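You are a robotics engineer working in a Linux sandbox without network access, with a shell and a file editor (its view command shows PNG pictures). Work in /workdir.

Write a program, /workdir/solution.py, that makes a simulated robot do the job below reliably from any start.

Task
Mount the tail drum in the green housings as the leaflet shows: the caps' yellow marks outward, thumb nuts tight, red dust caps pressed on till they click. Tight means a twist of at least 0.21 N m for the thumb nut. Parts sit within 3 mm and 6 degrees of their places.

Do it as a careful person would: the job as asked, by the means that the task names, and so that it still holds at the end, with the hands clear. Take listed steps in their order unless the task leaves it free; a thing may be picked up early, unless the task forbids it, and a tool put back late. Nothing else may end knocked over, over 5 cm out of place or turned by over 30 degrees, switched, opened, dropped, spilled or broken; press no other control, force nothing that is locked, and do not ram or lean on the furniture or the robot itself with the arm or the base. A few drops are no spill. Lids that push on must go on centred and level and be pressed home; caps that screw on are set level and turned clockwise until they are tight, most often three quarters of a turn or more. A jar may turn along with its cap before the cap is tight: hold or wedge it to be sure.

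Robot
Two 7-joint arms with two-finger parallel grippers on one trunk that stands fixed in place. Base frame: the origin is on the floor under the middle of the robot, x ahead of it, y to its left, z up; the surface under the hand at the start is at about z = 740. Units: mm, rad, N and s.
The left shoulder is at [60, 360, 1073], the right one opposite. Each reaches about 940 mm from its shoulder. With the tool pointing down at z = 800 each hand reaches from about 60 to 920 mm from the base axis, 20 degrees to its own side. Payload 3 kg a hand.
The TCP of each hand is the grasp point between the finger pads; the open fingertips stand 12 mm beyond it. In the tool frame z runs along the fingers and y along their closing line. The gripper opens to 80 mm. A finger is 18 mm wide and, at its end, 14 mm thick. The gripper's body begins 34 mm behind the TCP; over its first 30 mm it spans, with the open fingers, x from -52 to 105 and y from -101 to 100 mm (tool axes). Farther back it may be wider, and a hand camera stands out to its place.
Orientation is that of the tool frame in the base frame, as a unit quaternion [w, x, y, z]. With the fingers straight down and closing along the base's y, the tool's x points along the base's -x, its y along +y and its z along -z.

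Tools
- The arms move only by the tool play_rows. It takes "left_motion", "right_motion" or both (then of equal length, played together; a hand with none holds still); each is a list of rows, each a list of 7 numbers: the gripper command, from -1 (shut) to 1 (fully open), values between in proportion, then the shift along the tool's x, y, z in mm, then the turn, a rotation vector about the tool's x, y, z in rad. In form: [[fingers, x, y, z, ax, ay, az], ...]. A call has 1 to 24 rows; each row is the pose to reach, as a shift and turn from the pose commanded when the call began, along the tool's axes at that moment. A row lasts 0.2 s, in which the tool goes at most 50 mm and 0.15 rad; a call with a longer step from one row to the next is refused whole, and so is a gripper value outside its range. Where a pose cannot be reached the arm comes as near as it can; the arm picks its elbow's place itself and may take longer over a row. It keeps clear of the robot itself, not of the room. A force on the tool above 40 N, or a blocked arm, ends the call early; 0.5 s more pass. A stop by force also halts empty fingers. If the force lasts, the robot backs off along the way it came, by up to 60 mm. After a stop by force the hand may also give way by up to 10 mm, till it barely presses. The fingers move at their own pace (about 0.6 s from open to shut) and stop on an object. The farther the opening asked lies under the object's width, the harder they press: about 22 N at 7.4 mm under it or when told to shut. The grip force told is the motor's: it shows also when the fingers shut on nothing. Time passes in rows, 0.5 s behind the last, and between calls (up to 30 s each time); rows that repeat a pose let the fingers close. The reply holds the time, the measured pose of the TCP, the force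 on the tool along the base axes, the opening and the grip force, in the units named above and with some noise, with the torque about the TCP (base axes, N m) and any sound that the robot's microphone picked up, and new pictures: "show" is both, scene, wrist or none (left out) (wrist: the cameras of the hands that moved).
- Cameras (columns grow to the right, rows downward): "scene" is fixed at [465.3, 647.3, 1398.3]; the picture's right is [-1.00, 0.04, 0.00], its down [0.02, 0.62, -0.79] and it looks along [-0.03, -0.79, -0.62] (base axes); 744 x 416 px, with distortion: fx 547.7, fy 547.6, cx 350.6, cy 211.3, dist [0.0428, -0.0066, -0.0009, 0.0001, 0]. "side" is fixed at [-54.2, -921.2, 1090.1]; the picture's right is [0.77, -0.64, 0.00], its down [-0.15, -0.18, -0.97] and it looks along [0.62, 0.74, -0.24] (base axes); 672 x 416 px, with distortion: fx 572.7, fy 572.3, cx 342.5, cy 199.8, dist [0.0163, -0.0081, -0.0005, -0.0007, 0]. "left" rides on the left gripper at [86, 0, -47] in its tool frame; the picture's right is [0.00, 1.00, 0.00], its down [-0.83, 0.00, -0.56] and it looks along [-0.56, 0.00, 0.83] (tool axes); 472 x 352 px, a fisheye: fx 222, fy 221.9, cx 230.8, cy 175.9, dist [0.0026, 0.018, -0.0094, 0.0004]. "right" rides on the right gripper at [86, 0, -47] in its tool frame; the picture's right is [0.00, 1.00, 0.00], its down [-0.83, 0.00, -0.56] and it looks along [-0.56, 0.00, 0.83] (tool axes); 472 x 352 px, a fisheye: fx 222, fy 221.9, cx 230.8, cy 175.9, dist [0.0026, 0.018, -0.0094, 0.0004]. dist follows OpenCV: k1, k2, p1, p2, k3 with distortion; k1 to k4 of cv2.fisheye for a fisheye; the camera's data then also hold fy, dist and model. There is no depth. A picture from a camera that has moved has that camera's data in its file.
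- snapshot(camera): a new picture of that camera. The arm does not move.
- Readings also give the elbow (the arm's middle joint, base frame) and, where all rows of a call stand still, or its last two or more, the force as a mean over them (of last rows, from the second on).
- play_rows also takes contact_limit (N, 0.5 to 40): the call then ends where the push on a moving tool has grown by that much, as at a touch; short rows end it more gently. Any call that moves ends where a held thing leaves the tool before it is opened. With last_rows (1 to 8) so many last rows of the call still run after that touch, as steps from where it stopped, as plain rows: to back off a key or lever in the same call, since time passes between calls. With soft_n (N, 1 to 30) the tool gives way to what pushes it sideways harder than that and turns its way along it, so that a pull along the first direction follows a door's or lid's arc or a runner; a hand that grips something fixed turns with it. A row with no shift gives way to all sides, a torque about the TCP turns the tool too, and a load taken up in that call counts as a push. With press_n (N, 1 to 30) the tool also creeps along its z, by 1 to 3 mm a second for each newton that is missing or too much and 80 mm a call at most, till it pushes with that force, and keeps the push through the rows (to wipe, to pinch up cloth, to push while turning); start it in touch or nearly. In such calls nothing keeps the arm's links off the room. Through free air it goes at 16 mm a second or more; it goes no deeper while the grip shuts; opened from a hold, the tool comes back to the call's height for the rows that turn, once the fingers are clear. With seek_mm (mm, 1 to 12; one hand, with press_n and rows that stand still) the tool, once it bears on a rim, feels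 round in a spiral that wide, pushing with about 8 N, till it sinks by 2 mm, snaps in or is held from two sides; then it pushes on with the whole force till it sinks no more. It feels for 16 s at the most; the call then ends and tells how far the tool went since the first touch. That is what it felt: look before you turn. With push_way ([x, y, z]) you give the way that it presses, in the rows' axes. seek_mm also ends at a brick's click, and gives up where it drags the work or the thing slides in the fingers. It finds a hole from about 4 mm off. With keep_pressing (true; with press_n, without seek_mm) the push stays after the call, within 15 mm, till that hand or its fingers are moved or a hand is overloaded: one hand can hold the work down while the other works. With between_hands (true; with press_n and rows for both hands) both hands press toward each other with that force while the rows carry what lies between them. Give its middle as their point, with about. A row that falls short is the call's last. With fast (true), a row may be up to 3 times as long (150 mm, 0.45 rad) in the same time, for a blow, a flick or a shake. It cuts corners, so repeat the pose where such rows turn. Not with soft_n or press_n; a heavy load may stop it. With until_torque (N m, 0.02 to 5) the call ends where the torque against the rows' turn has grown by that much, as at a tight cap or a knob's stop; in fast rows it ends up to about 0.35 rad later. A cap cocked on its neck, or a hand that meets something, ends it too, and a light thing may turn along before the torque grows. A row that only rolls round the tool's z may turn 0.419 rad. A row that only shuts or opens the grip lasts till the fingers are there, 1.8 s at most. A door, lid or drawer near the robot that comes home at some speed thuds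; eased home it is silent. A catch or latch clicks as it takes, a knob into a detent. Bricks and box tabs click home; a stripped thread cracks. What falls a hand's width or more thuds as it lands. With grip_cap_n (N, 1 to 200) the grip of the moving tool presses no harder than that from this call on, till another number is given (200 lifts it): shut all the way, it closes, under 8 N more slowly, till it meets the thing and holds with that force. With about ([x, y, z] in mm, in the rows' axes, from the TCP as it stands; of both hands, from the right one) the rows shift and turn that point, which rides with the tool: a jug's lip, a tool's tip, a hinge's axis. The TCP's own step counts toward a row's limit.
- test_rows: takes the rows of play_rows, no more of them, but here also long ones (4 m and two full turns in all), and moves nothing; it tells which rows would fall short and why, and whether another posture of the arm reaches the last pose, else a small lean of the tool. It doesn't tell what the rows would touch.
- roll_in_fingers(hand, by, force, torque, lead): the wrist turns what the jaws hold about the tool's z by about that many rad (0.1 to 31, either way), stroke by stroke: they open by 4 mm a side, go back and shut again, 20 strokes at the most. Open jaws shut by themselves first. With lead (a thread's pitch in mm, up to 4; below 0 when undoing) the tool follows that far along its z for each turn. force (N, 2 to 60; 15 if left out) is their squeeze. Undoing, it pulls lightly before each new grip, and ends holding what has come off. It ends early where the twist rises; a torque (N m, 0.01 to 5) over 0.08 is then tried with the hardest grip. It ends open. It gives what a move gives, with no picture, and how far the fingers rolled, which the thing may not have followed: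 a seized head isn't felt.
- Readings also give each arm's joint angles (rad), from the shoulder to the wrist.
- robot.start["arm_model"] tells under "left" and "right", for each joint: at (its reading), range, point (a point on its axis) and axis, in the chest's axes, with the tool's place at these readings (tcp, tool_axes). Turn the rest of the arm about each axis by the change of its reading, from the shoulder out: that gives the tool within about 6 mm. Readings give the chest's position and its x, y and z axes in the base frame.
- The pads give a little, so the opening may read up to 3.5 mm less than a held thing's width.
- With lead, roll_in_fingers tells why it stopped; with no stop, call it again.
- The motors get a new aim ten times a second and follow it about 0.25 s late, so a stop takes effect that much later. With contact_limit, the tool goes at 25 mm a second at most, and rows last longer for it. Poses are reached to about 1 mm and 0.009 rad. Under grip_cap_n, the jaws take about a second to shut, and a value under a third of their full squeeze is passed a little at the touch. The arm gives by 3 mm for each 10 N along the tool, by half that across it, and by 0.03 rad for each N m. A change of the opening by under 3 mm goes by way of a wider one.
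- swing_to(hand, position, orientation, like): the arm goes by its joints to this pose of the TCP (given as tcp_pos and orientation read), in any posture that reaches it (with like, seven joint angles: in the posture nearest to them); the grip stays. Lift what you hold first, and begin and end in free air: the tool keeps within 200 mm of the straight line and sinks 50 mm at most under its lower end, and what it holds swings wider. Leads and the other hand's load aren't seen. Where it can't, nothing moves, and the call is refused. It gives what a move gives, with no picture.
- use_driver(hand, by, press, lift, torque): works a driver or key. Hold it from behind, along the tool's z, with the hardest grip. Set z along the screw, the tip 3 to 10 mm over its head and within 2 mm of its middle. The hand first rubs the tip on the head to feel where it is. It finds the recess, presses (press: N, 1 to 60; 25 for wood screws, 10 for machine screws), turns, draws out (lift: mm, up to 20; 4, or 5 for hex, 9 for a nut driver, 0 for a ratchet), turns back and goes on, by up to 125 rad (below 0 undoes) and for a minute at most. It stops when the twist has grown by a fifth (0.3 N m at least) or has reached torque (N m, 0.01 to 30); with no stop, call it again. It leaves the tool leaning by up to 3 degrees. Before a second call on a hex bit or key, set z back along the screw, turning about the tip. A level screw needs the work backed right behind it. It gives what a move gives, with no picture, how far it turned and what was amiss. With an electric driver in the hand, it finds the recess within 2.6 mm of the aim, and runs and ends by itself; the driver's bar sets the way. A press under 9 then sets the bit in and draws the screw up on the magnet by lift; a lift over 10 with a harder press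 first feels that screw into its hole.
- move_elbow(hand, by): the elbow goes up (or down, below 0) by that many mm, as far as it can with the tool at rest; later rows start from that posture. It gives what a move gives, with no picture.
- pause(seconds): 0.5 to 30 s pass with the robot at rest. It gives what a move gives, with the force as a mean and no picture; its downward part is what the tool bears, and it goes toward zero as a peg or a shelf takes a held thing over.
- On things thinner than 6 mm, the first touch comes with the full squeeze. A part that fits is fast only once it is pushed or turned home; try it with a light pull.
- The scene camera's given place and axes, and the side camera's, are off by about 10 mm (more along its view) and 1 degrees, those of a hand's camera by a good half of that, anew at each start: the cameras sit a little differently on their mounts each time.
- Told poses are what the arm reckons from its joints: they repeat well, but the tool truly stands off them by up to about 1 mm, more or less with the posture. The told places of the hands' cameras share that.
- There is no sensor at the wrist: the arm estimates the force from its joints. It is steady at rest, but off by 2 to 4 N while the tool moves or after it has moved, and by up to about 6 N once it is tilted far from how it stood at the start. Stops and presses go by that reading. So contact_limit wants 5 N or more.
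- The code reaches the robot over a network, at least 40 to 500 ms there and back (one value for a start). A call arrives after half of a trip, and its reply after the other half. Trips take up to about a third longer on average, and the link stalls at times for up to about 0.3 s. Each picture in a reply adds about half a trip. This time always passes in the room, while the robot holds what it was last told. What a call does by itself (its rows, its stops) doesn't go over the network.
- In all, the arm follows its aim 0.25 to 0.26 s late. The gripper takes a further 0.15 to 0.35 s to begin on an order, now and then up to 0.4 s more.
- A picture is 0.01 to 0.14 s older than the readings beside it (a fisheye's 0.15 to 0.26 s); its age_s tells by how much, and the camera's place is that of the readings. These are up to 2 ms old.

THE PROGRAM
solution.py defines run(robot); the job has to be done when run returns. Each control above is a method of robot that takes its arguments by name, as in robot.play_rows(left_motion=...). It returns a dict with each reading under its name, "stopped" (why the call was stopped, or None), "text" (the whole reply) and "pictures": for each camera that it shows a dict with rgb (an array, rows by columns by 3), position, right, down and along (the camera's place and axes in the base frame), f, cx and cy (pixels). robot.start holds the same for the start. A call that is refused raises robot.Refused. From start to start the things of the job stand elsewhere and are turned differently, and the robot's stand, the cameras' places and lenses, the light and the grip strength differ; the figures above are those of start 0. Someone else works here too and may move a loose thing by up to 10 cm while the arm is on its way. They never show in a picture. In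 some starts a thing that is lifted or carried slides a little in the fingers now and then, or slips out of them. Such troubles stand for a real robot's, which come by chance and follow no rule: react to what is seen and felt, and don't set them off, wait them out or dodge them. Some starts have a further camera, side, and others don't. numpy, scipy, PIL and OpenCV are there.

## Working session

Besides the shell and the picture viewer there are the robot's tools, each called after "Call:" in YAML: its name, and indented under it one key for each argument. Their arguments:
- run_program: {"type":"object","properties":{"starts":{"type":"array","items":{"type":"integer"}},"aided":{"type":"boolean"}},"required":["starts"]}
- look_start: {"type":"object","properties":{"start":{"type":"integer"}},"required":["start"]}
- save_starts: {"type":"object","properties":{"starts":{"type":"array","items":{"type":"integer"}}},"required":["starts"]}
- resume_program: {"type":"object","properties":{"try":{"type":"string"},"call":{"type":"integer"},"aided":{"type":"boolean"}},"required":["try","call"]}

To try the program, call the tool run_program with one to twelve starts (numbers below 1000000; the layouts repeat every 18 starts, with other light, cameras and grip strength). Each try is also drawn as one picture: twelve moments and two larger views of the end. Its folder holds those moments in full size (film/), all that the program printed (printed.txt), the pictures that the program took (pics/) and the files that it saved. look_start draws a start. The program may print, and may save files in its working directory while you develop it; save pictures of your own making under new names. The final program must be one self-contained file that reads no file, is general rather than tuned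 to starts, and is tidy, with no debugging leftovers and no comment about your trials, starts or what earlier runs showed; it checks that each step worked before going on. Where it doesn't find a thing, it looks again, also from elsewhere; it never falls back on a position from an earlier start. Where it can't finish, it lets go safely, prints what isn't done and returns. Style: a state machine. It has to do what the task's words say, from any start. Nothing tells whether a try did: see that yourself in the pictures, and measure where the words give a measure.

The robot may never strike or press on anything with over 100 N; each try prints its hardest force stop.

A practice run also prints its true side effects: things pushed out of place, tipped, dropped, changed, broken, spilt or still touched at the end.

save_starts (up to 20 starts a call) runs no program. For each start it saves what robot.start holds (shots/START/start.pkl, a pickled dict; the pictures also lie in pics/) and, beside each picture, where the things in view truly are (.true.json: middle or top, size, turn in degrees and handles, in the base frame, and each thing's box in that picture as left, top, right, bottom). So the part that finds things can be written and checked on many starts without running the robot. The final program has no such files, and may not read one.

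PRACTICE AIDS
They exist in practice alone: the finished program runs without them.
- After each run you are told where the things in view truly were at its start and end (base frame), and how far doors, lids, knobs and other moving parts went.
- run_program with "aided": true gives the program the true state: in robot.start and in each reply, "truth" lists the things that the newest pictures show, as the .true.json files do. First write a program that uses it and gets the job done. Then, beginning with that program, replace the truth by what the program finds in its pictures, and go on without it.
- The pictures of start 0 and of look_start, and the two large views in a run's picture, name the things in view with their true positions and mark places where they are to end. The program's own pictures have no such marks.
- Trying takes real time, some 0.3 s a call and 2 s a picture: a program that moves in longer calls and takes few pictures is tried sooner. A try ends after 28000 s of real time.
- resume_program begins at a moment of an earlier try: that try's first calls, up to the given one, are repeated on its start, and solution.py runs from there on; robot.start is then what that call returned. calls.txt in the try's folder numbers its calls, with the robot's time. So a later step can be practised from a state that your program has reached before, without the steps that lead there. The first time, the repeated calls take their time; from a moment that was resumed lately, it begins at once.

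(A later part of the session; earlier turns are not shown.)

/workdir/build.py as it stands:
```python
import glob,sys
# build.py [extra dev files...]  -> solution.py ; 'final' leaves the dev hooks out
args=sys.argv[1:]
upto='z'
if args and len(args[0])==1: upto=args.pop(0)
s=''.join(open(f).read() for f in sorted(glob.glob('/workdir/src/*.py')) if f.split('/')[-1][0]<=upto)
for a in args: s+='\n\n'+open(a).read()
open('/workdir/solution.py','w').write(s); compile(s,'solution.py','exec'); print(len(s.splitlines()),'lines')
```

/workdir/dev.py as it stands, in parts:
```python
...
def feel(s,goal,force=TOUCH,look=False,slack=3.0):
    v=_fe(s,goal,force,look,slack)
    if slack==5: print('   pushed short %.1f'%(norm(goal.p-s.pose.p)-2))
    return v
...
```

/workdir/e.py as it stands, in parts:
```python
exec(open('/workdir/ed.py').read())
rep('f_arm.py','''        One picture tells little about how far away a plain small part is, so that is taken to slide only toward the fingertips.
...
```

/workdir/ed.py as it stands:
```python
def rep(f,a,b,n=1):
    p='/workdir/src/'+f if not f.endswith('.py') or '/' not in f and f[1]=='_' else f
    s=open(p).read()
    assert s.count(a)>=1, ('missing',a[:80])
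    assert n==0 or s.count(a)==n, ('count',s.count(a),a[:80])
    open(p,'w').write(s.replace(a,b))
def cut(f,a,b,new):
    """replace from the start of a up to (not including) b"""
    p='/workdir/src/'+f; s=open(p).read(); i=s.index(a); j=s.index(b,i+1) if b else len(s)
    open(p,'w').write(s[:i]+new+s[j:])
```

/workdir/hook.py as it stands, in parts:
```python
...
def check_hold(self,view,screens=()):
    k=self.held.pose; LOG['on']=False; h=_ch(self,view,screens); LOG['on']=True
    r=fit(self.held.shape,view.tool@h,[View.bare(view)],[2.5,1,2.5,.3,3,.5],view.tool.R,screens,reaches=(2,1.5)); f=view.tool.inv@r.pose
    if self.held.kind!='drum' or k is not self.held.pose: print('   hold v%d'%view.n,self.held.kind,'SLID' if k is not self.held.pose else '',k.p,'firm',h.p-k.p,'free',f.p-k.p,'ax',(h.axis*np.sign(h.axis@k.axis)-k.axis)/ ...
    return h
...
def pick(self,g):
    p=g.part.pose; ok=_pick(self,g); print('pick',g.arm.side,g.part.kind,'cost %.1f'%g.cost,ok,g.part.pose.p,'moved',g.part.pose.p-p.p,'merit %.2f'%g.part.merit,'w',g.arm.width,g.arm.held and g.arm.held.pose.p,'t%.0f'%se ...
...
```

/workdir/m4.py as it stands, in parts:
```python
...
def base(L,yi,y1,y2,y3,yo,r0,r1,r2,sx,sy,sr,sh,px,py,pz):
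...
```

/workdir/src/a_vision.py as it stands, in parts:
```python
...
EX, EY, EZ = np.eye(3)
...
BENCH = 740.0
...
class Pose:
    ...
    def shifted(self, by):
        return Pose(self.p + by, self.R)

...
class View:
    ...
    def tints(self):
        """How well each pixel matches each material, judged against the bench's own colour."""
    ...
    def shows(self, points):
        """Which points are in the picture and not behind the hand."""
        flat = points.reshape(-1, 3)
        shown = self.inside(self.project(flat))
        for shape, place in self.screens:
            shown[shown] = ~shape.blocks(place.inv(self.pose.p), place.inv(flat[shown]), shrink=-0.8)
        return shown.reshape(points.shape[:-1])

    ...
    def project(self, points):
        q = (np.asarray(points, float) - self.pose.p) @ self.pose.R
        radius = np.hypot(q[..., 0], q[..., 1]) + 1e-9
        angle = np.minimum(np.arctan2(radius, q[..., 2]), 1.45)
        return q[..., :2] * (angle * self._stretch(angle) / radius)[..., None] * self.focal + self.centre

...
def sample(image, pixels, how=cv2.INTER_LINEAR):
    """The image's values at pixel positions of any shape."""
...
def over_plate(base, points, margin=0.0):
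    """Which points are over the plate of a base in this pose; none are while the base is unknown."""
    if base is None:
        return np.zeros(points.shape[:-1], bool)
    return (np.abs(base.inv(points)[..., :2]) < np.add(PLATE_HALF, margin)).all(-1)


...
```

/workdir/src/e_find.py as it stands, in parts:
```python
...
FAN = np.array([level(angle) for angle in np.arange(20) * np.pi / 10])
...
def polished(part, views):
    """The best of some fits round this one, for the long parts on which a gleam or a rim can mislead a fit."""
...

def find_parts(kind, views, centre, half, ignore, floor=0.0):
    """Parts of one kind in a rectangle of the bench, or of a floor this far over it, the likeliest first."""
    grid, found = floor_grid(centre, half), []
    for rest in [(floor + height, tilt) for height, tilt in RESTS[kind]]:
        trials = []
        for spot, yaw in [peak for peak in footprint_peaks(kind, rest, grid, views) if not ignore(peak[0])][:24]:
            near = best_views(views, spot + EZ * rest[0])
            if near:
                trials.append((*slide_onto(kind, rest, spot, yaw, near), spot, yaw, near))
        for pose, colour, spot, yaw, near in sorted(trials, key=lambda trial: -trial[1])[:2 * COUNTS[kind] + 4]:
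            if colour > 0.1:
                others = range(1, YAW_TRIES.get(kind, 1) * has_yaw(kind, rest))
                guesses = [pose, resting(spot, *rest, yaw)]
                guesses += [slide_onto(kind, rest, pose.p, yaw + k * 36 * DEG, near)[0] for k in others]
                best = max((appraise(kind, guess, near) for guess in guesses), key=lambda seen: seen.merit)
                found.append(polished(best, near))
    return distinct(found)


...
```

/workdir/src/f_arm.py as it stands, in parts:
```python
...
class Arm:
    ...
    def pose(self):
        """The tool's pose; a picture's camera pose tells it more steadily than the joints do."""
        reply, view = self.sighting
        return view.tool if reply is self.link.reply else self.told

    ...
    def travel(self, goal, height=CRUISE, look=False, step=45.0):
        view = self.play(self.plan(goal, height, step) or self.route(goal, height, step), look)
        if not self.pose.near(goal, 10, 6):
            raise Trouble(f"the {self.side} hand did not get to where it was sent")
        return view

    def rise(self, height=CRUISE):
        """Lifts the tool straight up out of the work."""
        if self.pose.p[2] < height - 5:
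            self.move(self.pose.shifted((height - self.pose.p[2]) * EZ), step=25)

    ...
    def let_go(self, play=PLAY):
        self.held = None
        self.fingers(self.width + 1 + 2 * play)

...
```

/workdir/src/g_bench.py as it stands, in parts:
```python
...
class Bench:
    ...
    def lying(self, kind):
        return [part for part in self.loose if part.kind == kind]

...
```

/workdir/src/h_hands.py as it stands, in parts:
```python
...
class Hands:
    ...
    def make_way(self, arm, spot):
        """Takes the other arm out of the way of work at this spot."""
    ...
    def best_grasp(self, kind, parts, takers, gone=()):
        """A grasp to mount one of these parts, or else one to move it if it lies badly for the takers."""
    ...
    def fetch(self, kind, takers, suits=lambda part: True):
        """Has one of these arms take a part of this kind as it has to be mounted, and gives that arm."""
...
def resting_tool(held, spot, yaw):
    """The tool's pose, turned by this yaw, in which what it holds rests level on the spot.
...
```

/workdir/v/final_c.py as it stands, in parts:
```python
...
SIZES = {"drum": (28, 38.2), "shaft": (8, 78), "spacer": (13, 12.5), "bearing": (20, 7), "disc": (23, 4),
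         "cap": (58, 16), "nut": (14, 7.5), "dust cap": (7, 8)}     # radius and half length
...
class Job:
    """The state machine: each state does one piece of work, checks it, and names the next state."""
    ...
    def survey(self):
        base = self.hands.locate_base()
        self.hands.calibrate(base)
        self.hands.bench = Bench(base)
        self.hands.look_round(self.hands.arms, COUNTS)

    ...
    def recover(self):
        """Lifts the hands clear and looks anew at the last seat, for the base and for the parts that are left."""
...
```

```bash
cd /workdir && python - <<'EOF'
exec(open('/workdir/ed.py').read())
rep('src/e_find.py','''def find_parts(''','''def seal_in_sight(pose, views):
    """How much of a bearing's orange seals the best of these views shows."""
    seals = pose(np.vstack([14 * FAN + end * SIZES["bearing"][1] * EZ for end in (-1, 1)]))
    return max(float(sample(view.tints["orange"] * view.clear, view.project(seals)).mean()) for view in views)


def find_parts(''')
rep('src/e_find.py','''                found.append(polished(best, near))
''','''                if kind == "bearing":
                    best.merit *= 1 + seal_in_sight(best.pose, near) / 2
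                found.append(polished(best, near))
''')
EOF
cat > cfg5.py <<'EOF'
CASES=[('bearing',-40,10),('bearing',25,-30),('spacer',0,0),('nut',45,35),('dust cap',-30,-40),('disc',0,10)]
def main(robot):
    k=0
    while True:
        try: os.close(os.open('/tmp/case_%d'%k,os.O_CREAT|os.O_EXCL)); break
        except FileExistsError: k+=1
    kind,x,y=CASES[k%len(CASES)]; print('CASE',kind,x,y)
    J=Job(robot); J.survey(); H=J.hands
    arm=H.fetch(kind,H.arms); B=H.bench
    tool=min((resting_tool(arm.held,B.base([x,y,0])*[1,1,0]+BENCH*EZ,yaw).shifted(6*EZ) for yaw in (np.pi/2,-np.pi/2)),key=arm.strain)
    H.make_way(arm,tool.p); tool=tool.shifted(max(0,BENCH+52-tool.p[2])*EZ); arm.travel(tool.shifted(60*EZ)); arm.feel(tool); arm.let_go(); arm.rise()
    for n in range(3):
        try:
            J.recover()
            H.pick(H.best_grasp(kind,[p for p in B.lying(kind) if over_plate(B.base,p.pose.p,25)],H.arms)) if 0 else None
            keep=lambda p:over_plate(B.base,p.pose.p,25) or p not in first
            first=[p for p in B.lying(kind) if not over_plate(B.base,p.pose.p,25)]
            arm=H.fetch(kind,H.arms,keep); print('GOT IT',arm.side,arm.held.pose.p,arm.held.pose.axis,arm.width)
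            arm.check_hold(arm.travel(arm.home,look=True)); return
        except Trouble as t:
            print('TROUBLE',t); J.troubles.append(0)
EOF
rm -f /tmp/case_*; python build.py hook.py dev.py cfg5.py
```

```text
2607 lines
```

Call:
run_program:
  starts: [100,101,102,103,104,105]

```text
start 100: the program ran to its end; ended at 185 s after 45 calls; force stops 0; side effects: none; picture: runs/069_start100/film.png
truly, at the start (base frame, mm): tail drum middle [411.0, 145.0, 786.0], turned -94.0 degrees; drum shaft middle [400.0, -15.0, 768.0], turned -94.0 degrees; brass spacer middle [372.0, 322.0, 753.0], turned 134.0 degrees; ball bearing middle [506.0, 360.0, 760.0], turned 104.0 degrees; end disc middle [400.0, 226.0, 780.0], turned -99.0 degrees; housing cap middle [608.0, 303.0, 763.0], turned 157.0 degrees; brass spacer middle [519.0, -358.0, 753.0], turned 7.0 degrees; ball bearing middle [494.0, -164.0, 760.0], turned -59.0 degrees; end disc middle [354.0, -294.0, 780.0], turned -92.0 degrees; housing cap middle [427.0, -366.0, 763.0], turned 95.0 degrees; dust cap middle [532.0, 236.0, 748.0], turned 140.0 degrees; thumb nut middle [347.0, 335.0, 747.0], turned -154.0 degrees; thumb nut middle [675.0, 186.0, 747.0], turned 138.0 degrees; dust cap middle [328.0, -39.0, 748.0], turned 122.0 degrees; thumb nut middle [604.0, -305.0, 747.0], turned 158.0 degrees; thumb nut middle [662.0, 5.0, 747.0], turned 102.0 degrees
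truly, at the end (base frame, mm): tail drum middle [411.0, 145.0, 786.0], turned -94.0 degrees; drum shaft middle [400.0, -15.0, 768.0], turned -94.0 degrees; brass spacer middle [372.0, 322.0, 753.0], turned 134.0 degrees; ball bearing middle [583.0, -10.0, 768.0], turned 90.0 degrees; end disc middle [400.0, 226.0, 780.0], turned -99.0 degrees; housing cap middle [608.0, 303.0, 763.0], turned 157.0 degrees; brass spacer middle [519.0, -358.0, 753.0], turned 7.0 degrees; ball bearing middle [494.0, -164.0, 760.0], turned -59.0 degrees; end disc middle [354.0, -294.0, 780.0], turned -92.0 degrees; housing cap middle [427.0, -366.0, 763.0], turned 95.0 degrees; dust cap middle [532.0, 236.0, 748.0], turned 140.0 degrees; thumb nut middle [347.0, 335.0, 747.0], turned -154.0 degrees; thumb nut middle [675.0, 186.0, 747.0], turned 138.0 degrees; dust cap middle [328.0, -39.0, 748.0], turned 122.0 degrees; thumb nut middle [604.0, -305.0, 747.0], turned 158.0 degrees; thumb nut middle [662.0, 5.0, 747.0], turned 102.0 degrees

start 101: the program ran to its end; ended at 192 s after 45 calls; force stops 0; side effects: none; picture: runs/069_start101/film.png
truly, at the start (base frame, mm): tail drum middle [411.0, 219.0, 768.0], turned -100.0 degrees; drum shaft middle [343.0, -162.0, 768.0], turned -87.0 degrees; brass spacer middle [602.0, 221.0, 753.0], turned -24.0 degrees; ball bearing middle [593.0, 129.0, 760.0], turned -105.0 degrees; end disc middle [353.0, 74.0, 780.0], turned -91.0 degrees; housing cap middle [487.0, 75.0, 763.0], turned 102.0 degrees; brass spacer middle [375.0, -301.0, 753.0], turned 37.0 degrees; ball bearing middle [285.0, -482.0, 760.0], turned 66.0 degrees; end disc middle [355.0, -442.0, 780.0], turned -92.0 degrees; housing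 cap middle [477.0, -403.0, 763.0], turned 166.0 degrees; dust cap middle [371.0, 228.0, 748.0], turned 84.0 degrees; thumb nut middle [350.0, 232.0, 747.0], turned -30.0 degrees; thumb nut middle [522.0, 225.0, 747.0], turned -144.0 degrees; dust cap middle [454.0, -271.0, 748.0], turned 44.0 degrees; thumb nut middle [627.0, -110.0, 747.0], turned -108.0 degrees; thumb nut middle [289.0, -327.0, 747.0], turned -131.0 degrees
truly, at the end (base frame, mm): tail drum middle [411.0, 219.0, 768.0], turned -100.0 degrees; drum shaft middle [343.0, -162.0, 768.0], turned -87.0 degrees; brass spacer middle [602.0, 221.0, 753.0], turned -24.0 degrees; ball bearing middle [593.0, 129.0, 760.0], turned -105.0 degrees; end disc middle [353.0, 74.0, 780.0], turned -91.0 degrees; housing cap middle [487.0, 75.0, 763.0], turned 102.0 degrees; brass spacer middle [375.0, -301.0, 753.0], turned 37.0 degrees; ball bearing middle [285.0, -482.0, 760.0], turned 66.0 degrees; end disc middle [355.0, -442.0, 780.0], turned -92.0 degrees; housing cap middle [477.0, -403.0, 763.0], turned 166.0 degrees; dust cap middle [371.0, 228.0, 748.0], turned 84.0 degrees; thumb nut middle [350.0, 232.0, 747.0], turned -30.0 degrees; thumb nut middle [554.0, -94.0, 755.0], turned 170.0 degrees; dust cap middle [454.0, -271.0, 748.0], turned 44.0 degrees; thumb nut middle [627.0, -110.0, 747.0], turned -108.0 degrees; thumb nut middle [289.0, -327.0, 747.0], turned -131.0 degrees

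start 102: the program ran to its end; ended at 1023 s after 433 calls; force stops 0; side effects: none; picture: runs/069_start102/film.png
truly, at the start (base frame, mm): tail drum middle [494.0, 183.0, 768.0], turned 123.0 degrees; drum shaft middle [338.0, -97.0, 768.0], turned -92.0 degrees; brass spacer middle [344.0, 341.0, 753.0], turned -25.0 degrees; ball bearing middle [484.0, 296.0, 760.0], turned -81.0 degrees; end disc middle [360.0, 195.0, 780.0], turned -90.0 degrees; housing cap middle [421.0, 289.0, 763.0], turned 180.0 degrees; brass spacer middle [631.0, -50.0, 753.0], turned -68.0 degrees; ball bearing middle [531.0, -404.0, 760.0], turned -4.0 degrees; end disc middle [341.0, -335.0, 780.0], turned -95.0 degrees; housing cap middle [498.0, -238.0, 763.0], turned -27.0 degrees; dust cap middle [450.0, 112.0, 748.0], turned 75.0 degrees; thumb nut middle [574.0, 202.0, 747.0], turned -38.0 degrees; thumb nut middle [283.0, 180.0, 747.0], turned -19.0 degrees; dust cap middle [416.0, -202.0, 748.0], turned 159.0 degrees; thumb nut middle [264.0, -171.0, 747.0], turned 179.0 degrees; thumb nut middle [650.0, -286.0, 747.0], turned -134.0 degrees
truly, at the end (base frame, mm): tail drum middle [494.0, 183.0, 768.0], turned 123.0 degrees; drum shaft middle [338.0, -97.0, 768.0], turned -92.0 degrees; brass spacer middle [344.0, 341.0, 753.0], turned -25.0 degrees; ball bearing middle [484.0, 296.0, 760.0], turned -81.0 degrees; end disc middle [360.0, 195.0, 780.0], turned -90.0 degrees; housing cap middle [421.0, 289.0, 763.0], turned 180.0 degrees; brass spacer middle [631.0, -50.0, 753.0], turned -68.0 degrees; ball bearing middle [531.0, -404.0, 760.0], turned -4.0 degrees; end disc middle [341.0, -335.0, 780.0], turned -95.0 degrees; housing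 cap middle [498.0, -238.0, 763.0], turned -27.0 degrees; dust cap middle [450.0, 112.0, 748.0], turned 75.0 degrees; thumb nut middle [574.0, 202.0, 747.0], turned -38.0 degrees; thumb nut middle [283.0, 180.0, 747.0], turned -19.0 degrees; dust cap middle [481.0, -70.0, 756.0], turned 145.0 degrees; thumb nut middle [264.0, -171.0, 747.0], turned 179.0 degrees; thumb nut middle [650.0, -286.0, 747.0], turned -134.0 degrees

start 103: the program ran to its end; ended at 195 s after 45 calls; force stops 0; side effects: none; picture: runs/069_start103/film.png
truly, at the start (base frame, mm): tail drum middle [461.0, 111.0, 786.0], turned -85.0 degrees; drum shaft middle [474.0, -48.0, 768.0], turned -85.0 degrees; brass spacer middle [665.0, 331.0, 753.0], turned -43.0 degrees; ball bearing middle [452.0, 381.0, 760.0], turned -17.0 degrees; end disc middle [463.0, 243.0, 780.0], turned -101.0 degrees; housing cap middle [640.0, 206.0, 763.0], turned 89.0 degrees; brass spacer middle [390.0, -82.0, 753.0], turned 1.0 degrees; ball bearing middle [585.0, -313.0, 760.0], turned 102.0 degrees; end disc middle [485.0, -352.0, 780.0], turned -66.0 degrees; housing cap middle [604.0, -171.0, 763.0], turned -20.0 degrees; dust cap middle [593.0, 379.0, 748.0], turned -32.0 degrees; thumb nut middle [783.0, 247.0, 747.0], turned 48.0 degrees; thumb nut middle [724.0, 96.0, 747.0], turned 142.0 degrees; dust cap middle [467.0, -194.0, 748.0], turned -54.0 degrees; thumb nut middle [602.0, -266.0, 747.0], turned 1.0 degrees; thumb nut middle [674.0, -200.0, 747.0], turned 176.0 degrees
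truly, at the end (base frame, mm): tail drum middle [461.0, 111.0, 786.0], turned -85.0 degrees; drum shaft middle [474.0, -48.0, 768.0], turned -85.0 degrees; brass spacer middle [609.0, 19.0, 761.0], turned -91.0 degrees; ball bearing middle [452.0, 381.0, 760.0], turned -17.0 degrees; end disc middle [463.0, 243.0, 780.0], turned -101.0 degrees; housing cap middle [640.0, 206.0, 763.0], turned 89.0 degrees; brass spacer middle [390.0, -82.0, 753.0], turned 1.0 degrees; ball bearing middle [585.0, -313.0, 760.0], turned 102.0 degrees; end disc middle [485.0, -352.0, 780.0], turned -66.0 degrees; housing cap middle [604.0, -171.0, 763.0], turned -20.0 degrees; dust cap middle [593.0, 379.0, 748.0], turned -32.0 degrees; thumb nut middle [783.0, 247.0, 747.0], turned 48.0 degrees; thumb nut middle [724.0, 96.0, 747.0], turned 142.0 degrees; dust cap middle [467.0, -194.0, 748.0], turned -54.0 degrees; thumb nut middle [602.0, -266.0, 747.0], turned 1.0 degrees; thumb nut middle [674.0, -200.0, 747.0], turned 176.0 degrees

start 104: the program ran to its end; ended at 281 s after 81 calls; force stops 0; side effects: none; picture: runs/069_start104/film.png
truly, at the start (base frame, mm): tail drum middle [367.0, 45.0, 786.0], turned -84.0 degrees; drum shaft middle [383.0, -115.0, 768.0], turned -84.0 degrees; brass spacer middle [548.0, 262.0, 753.0], turned -178.0 degrees; ball bearing middle [413.0, 237.0, 760.0], turned -28.0 degrees; end disc middle [348.0, 138.0, 780.0], turned -91.0 degrees; housing cap middle [528.0, 141.0, 763.0], turned -109.0 degrees; brass spacer middle [536.0, -454.0, 753.0], turned -149.0 degrees; ball bearing middle [287.0, -36.0, 760.0], turned 111.0 degrees; end disc middle [350.0, -349.0, 780.0], turned -100.0 degrees; housing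 cap middle [499.0, -318.0, 763.0], turned 68.0 degrees; dust cap middle [611.0, 56.0, 748.0], turned 16.0 degrees; thumb nut middle [291.0, 65.0, 747.0], turned 154.0 degrees; thumb nut middle [329.0, 303.0, 747.0], turned -129.0 degrees; dust cap middle [272.0, -78.0, 748.0], turned -107.0 degrees; thumb nut middle [337.0, -418.0, 747.0], turned -61.0 degrees; thumb nut middle [281.0, -254.0, 747.0], turned -18.0 degrees
truly, at the end (base frame, mm): tail drum middle [367.0, 45.0, 786.0], turned -84.0 degrees; drum shaft middle [383.0, -115.0, 768.0], turned -84.0 degrees; brass spacer middle [548.0, 262.0, 753.0], turned -178.0 degrees; ball bearing middle [471.0, -70.0, 768.0], turned -90.0 degrees; end disc middle [348.0, 138.0, 780.0], turned -91.0 degrees; housing cap middle [528.0, 141.0, 763.0], turned -109.0 degrees; brass spacer middle [536.0, -454.0, 753.0], turned -149.0 degrees; ball bearing middle [287.0, -36.0, 760.0], turned 111.0 degrees; end disc middle [350.0, -349.0, 780.0], turned -100.0 degrees; housing cap middle [499.0, -318.0, 763.0], turned 68.0 degrees; dust cap middle [611.0, 56.0, 748.0], turned 16.0 degrees; thumb nut middle [291.0, 65.0, 747.0], turned 154.0 degrees; thumb nut middle [329.0, 303.0, 747.0], turned -129.0 degrees; dust cap middle [272.0, -78.0, 748.0], turned -107.0 degrees; thumb nut middle [337.0, -418.0, 747.0], turned -61.0 degrees; thumb nut middle [281.0, -254.0, 747.0], turned -18.0 degrees

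start 105: the program ran to its end; ended at 165 s after 49 calls; force stops 0; side effects: end disc is still touched; picture: runs/069_start105/film.png
truly, at the start (base frame, mm): tail drum middle [551.0, 322.0, 768.0], turned -71.0 degrees; drum shaft middle [337.0, -3.0, 768.0], turned -78.0 degrees; brass spacer middle [283.0, 304.0, 753.0], turned 82.0 degrees; ball bearing middle [481.0, 291.0, 760.0], turned -146.0 degrees; end disc middle [372.0, 253.0, 780.0], turned -93.0 degrees; housing cap middle [574.0, 232.0, 763.0], turned -83.0 degrees; brass spacer middle [459.0, -297.0, 753.0], turned 52.0 degrees; ball bearing middle [462.0, -173.0, 760.0], turned -174.0 degrees; end disc middle [351.0, -256.0, 780.0], turned -71.0 degrees; housing cap middle [622.0, -238.0, 763.0], turned 111.0 degrees; dust cap middle [535.0, 430.0, 748.0], turned -71.0 degrees; thumb nut middle [339.0, 467.0, 747.0], turned -176.0 degrees; thumb nut middle [445.0, 265.0, 747.0], turned -63.0 degrees; dust cap middle [410.0, -38.0, 748.0], turned -43.0 degrees; thumb nut middle [510.0, -102.0, 747.0], turned 137.0 degrees; thumb nut middle [614.0, -146.0, 747.0], turned 95.0 degrees
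truly, at the end (base frame, mm): tail drum middle [551.0, 322.0, 768.0], turned -71.0 degrees; drum shaft middle [337.0, -3.0, 768.0], turned -78.0 degrees; brass spacer middle [283.0, 304.0, 753.0], turned 82.0 degrees; ball bearing middle [481.0, 291.0, 760.0], turned -146.0 degrees; end disc middle [378.0, 450.0, 985.0], turned -110.0 degrees; housing cap middle [574.0, 232.0, 763.0], turned -83.0 degrees; brass spacer middle [459.0, -297.0, 753.0], turned 52.0 degrees; ball bearing middle [462.0, -173.0, 760.0], turned -174.0 degrees; end disc middle [351.0, -256.0, 780.0], turned -71.0 degrees; housing cap middle [622.0, -238.0, 763.0], turned 111.0 degrees; dust cap middle [535.0, 430.0, 748.0], turned -71.0 degrees; thumb nut middle [339.0, 467.0, 747.0], turned -176.0 degrees; thumb nut middle [445.0, 265.0, 747.0], turned -63.0 degrees; dust cap middle [410.0, -38.0, 748.0], turned -43.0 degrees; thumb nut middle [510.0, -102.0, 747.0], turned 137.0 degrees; thumb nut middle [614.0, -146.0, 747.0], turned 95.0 degrees
```

```bash
cd /workdir; for d in runs/069_start*; do echo == $d; grep -E "CASE|TROUBLE|stock|pick|AGAIN|Traceback|not done|NOT" $d/printed.txt | cut -c1-200 | head -14; done; grep -n "PLATE_TOP\|PLATE_HALF\|over_plate" src/*.py
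```

```text
== runs/069_start100
CASE bearing 25 -30
stock [558.59  19.46 784.1 ] drum(410,143,786)0.60 shaft(398,-15,767)0.51 spacer(372,321,752)0.56 spacer(517,-357,752)0.49 bearing(506,359,759)0.72 bearing(492,-164,759)0.46 disc(399,225,779)0.56 disc
pick left bearing cost 0.1 True [506.04 359.59 760.01] moved [-0.44  0.32  0.02] merit 0.47 w 39.1 [ 0.55  0.   -1.16] t82
stock [558.95  19.45 784.16] drum(410,143,786)0.56 shaft(399,-15,767)0.47 spacer(372,321,753)0.51 spacer(517,-357,752)0.49 bearing(492,-164,759)0.45 disc(399,225,779)0.55 disc(352,-294,779)0.50 cap(42
TROUBLE no bearing is seen within reach
stock [558.24  19.37 784.1 ] drum(409,144,786)0.64 shaft(398,-15,767)0.51 spacer(372,321,753)0.55 spacer(518,-358,752)0.48 bearing(492,-165,759)0.57 bearing(284,212,759)0.14 disc(399,225,779)0.57 disc
TROUBLE no bearing is seen within reach
stock [558.63  20.16 783.99] drum(410,143,786)0.62 shaft(398,-15,768)0.48 spacer(518,-357,752)0.53 spacer(372,321,752)0.47 bearing(492,-164,759)0.43 bearing(284,212,759)0.07 disc(353,-294,779)0.57 dis
TROUBLE no bearing is seen within reach
== runs/069_start101
CASE nut 45 35
stock [ 509.22 -128.58  784.12] drum(410,220,768)0.73 shaft(341,-160,767)0.59 spacer(601,221,753)0.61 spacer(373,-299,752)0.46 bearing(591,129,760)0.64 bearing(285,-482,759)0.57 disc(351,75,779)0.63 d
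pick left nut cost 0.0 True [520.64 225.99 747.56] moved [-0.83 -0.09 -0.01] merit 0.65 w 26.9 [-0.24  0.    8.04] t84
stock [ 508.87 -128.16  784.11] drum(410,220,768)0.74 shaft(342,-160,767)0.55 spacer(601,221,753)0.65 spacer(373,-299,752)0.43 bearing(284,-481,759)0.58 bearing(591,129,760)0.53 disc(352,75,779)0.69 d
TROUBLE no nut is seen within reach
stock [ 508.95 -128.83  784.04] drum(410,220,767)0.73 shaft(341,-160,767)0.56 spacer(601,221,753)0.60 spacer(373,-299,752)0.49 bearing(592,129,759)0.56 bearing(285,-482,759)0.46 disc(351,75,779)0.63 d
TROUBLE no nut is seen within reach
stock [ 508.8  -128.35  784.1 ] drum(410,220,767)0.75 shaft(342,-160,767)0.54 spacer(601,222,752)0.58 spacer(373,-299,752)0.40 bearing(285,-481,759)0.57 bearing(592,129,760)0.55 disc(352,75,779)0.67 d
TROUBLE no nut is seen within reach
== runs/069_start102
CASE dust cap -30 -40
stock [510.77 -30.18 784.02] drum(494,183,767)0.67 shaft(338,-97,767)0.48 spacer(631,-49,752)0.54 spacer(344,341,752)0.43 bearing(533,-404,759)0.57 bearing(484,295,759)0.51 disc(342,-335,779)0.67 disc
pick left dust cap cost 0.7 True [ 417.44 -201.84  747.92] moved [ 1.03  0.78 -0.11] merit 0.53 w 13.2 [-1.33  0.    6.44] t88
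stock [510.48 -29.81 784.08] drum(494,182,767)0.67 shaft(338,-96,767)0.53 spacer(631,-49,753)0.56 spacer(344,341,752)0.43 bearing(532,-404,759)0.60 bearing(485,295,759)0.54 disc(342,-335,779)0.59 disc
AGAIN dust cap [481.87 -69.46 754.05] -> (array([482.4 , -69.92, 754.33]), array([-0.,  0.,  1.]), 0.52)
pick left dust cap cost 7.4 False [482.4  -69.92 754.33] moved [ 0.54 -0.46  0.28] merit 0.52 w 23.2 None t153
pick left dust cap cost 7.8 False [482.13 -71.09 754.25] moved [-0.27 -1.17 -0.08] merit 0.64 w 23.2 None t168
AGAIN dust cap [482.13 -71.09 754.25] -> (array([482.72, -69.69, 754.04]), array([0., 0., 1.]), 0.58)
pick right dust cap cost 8.7 False [482.72 -69.69 754.04] moved [ 0.58  1.41 -0.2 ] merit 0.58 w 23.2 None t184
pick right dust cap cost 7.9 False [482.67 -68.66 753.99] moved [-0.04  1.03 -0.05] merit 0.48 w 23.2 None t198
AGAIN dust cap [462.67 -68.66 753.99] -> (array([482.11, -69.43, 754.02]), array([-0.,  0.,  1.]), 0.51)
pick left dust cap cost 9.6 False [482.11 -69.43 754.02] moved [-0.56 -0.78  0.03] merit 0.51 w 0.0 None t225
AGAIN dust cap [462.11 -69.43 754.02] -> (array([481.81, -69.4 , 754.  ]), array([0., 0., 1.]), 0.5)
pick left dust cap cost 9.3 False [481.81 -69.4  754.  ] moved [-0.3   0.03 -0.01] merit 0.50 w 0.0 None t248
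== runs/069_start103
CASE spacer 0 0
stock [609.55  18.51 784.14] drum(458,109,786)0.60 shaft(473,-50,767)0.56 spacer(665,329,753)0.57 spacer(388,-84,752)0.49 bearing(584,-314,759)0.65 bearing(452,380,759)0.60 disc(484,-353,779)0.62 disc
pick left spacer cost 0.0 True [665.63 329.92 753.09] moved [0.58 0.57 0.02] merit 0.45 w 24.8 [1.2  0.   2.41] t86
stock [609.87  18.27 784.14] drum(459,109,786)0.63 shaft(473,-50,768)0.55 spacer(389,-83,753)0.50 bearing(452,379,759)0.62 bearing(585,-315,759)0.61 disc(462,241,779)0.62 disc(484,-353,780)0.61 cap(64
TROUBLE no spacer is seen within reach
stock [609.31  18.19 784.07] drum(460,109,786)0.67 shaft(472,-50,767)0.53 spacer(389,-84,752)0.50 bearing(585,-315,759)0.62 bearing(452,379,760)0.60 disc(462,241,779)0.59 disc(484,-353,779)0.56 cap(63
TROUBLE no spacer is seen within reach
stock [609.68  18.3  784.21] drum(459,109,786)0.63 shaft(473,-50,768)0.55 spacer(389,-84,752)0.54 bearing(585,-314,760)0.69 bearing(453,380,759)0.61 disc(484,-353,779)0.67 disc(463,241,779)0.61 cap(60
TROUBLE no spacer is seen within reach
== runs/069_start104
CASE bearing -40 10
stock [509.64 -79.78 784.27] drum(365,44,786)0.69 shaft(382,-114,767)0.57 spacer(537,-452,752)0.64 spacer(548,261,753)0.53 bearing(286,-35,760)0.68 bearing(412,236,759)0.55 disc(347,138,779)0.60 disc(
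pick left bearing cost 0.9 True [413.26 237.08 760.03] moved [0.58 0.25 0.19] merit 0.39 w 39.1 [-0.19  0.    5.61] t85
stock [509.37 -79.21 784.24] drum(365,44,786)0.62 shaft(382,-113,767)0.57 spacer(537,-452,752)0.57 spacer(547,261,753)0.55 bearing(285,-36,760)0.64 bearing(470,-68,766)0.20 disc(349,-348,779)0.59 disc
AGAIN bearing [470.47 -68.22 766.19] -> (array([370.8 ,  14.25, 759.96]), array([ 0.1 , -0.99, -0.  ]), 0.26)
pick left bearing cost 1.3 False [370.8   14.25 759.96] moved [-99.67  82.47  -6.23] merit 0.26 w 49.0 None t148
AGAIN bearing [370.8   14.25 759.96] -> None
TROUBLE a bearing is not where it was
stock [509.43 -79.95 784.22] drum(365,44,787)0.71 shaft(381,-113,768)0.47 spacer(536,-452,752)0.60 spacer(548,261,752)0.54 bearing(286,-35,760)0.62 bearing(233,-80,760)0.21 disc(347,138,779)0.61 disc(
TROUBLE no bearing is seen within reach
stock [509.17 -79.27 784.29] drum(366,44,786)0.70 shaft(382,-113,767)0.54 spacer(536,-452,752)0.62 spacer(547,260,753)0.54 bearing(285,-35,760)0.63 bearing(470,-68,766)0.20 disc(350,-348,779)0.64 disc
AGAIN bearing [470.48 -68.97 766.19] -> (array([370.44,  14.14, 759.98]), array([ 0.1, -1. , -0. ]), 0.26)
pick left bearing cost 1.4 False [370.44  14.14 759.98] moved [-100.04   83.11   -6.21] merit 0.26 w 49.0 None t256
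AGAIN bearing [370.44  14.14 759.98] -> (array([234.74, 100.46, 760.  ]), array([-0.05,  1.  ,  0.  ]), 0.37)
== runs/069_start105
CASE disc 0 10
stock [508.98  69.58 784.03] drum(550,321,767)0.70 shaft(335,-3,767)0.50 spacer(282,303,752)0.61 spacer(459,-297,752)0.55 bearing(460,-173,760)0.56 bearing(480,290,759)0.49 disc(352,-256,779)0.67 disc
pick left disc cost 0.3 True [371.33 252.   779.53] moved [ 0.73 -0.17 -0.06] merit 0.80 w 7.0 [-0.07  0.   26.24] t85
stock [508.62  69.52 784.03] drum(549,321,768)0.61 shaft(335,-4,767)0.53 spacer(282,303,753)0.59 spacer(459,-297,752)0.58 bearing(460,-173,759)0.55 bearing(480,289,759)0.51 disc(508,76,769)0.67 disc(3
AGAIN disc [508.9   76.07 769.03] -> (array([509.13,  74.25, 769.38]), array([ 1.  ,  0.02, -0.  ]), 0.61)
pick left disc cost 0.0 False [509.13  74.25 769.38] moved [ 0.23 -1.81  0.35] merit 0.61 w 17.1 None t149
pick left disc cost 0.0 True [508.93  73.76 769.41] moved [-0.2  -0.5   0.04] merit 0.79 w 7.0 [ 0.15  0.   25.84] t161
src/a_vision.py:20:PLATE_TOP, PLATE_HALF = 6.0, (70.0, 115.0)      # the base plate's height over the bench, and half its sides
src/a_vision.py:166:        return over_plate(self.base, on_plane(self.pose, rays, BENCH + PLATE_TOP))
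src/a_vision.py:214:def over_plate(base, points, margin=0.0):
src/a_vision.py:218:    return (np.abs(base.inv(points)[..., :2]) < np.add(PLATE_HALF, margin)).all(-1)
src/g_bench.py:85:    floor = min(part.pose(part.shape.cloud)[:, 2].min(), BENCH + PLATE_TOP)
src/g_bench.py:117:        covered = over_plate(self.base, points, 2)
src/g_bench.py:137:                                lambda spot: not over_plate(self.base, spot, size), PLATE_TOP)
```

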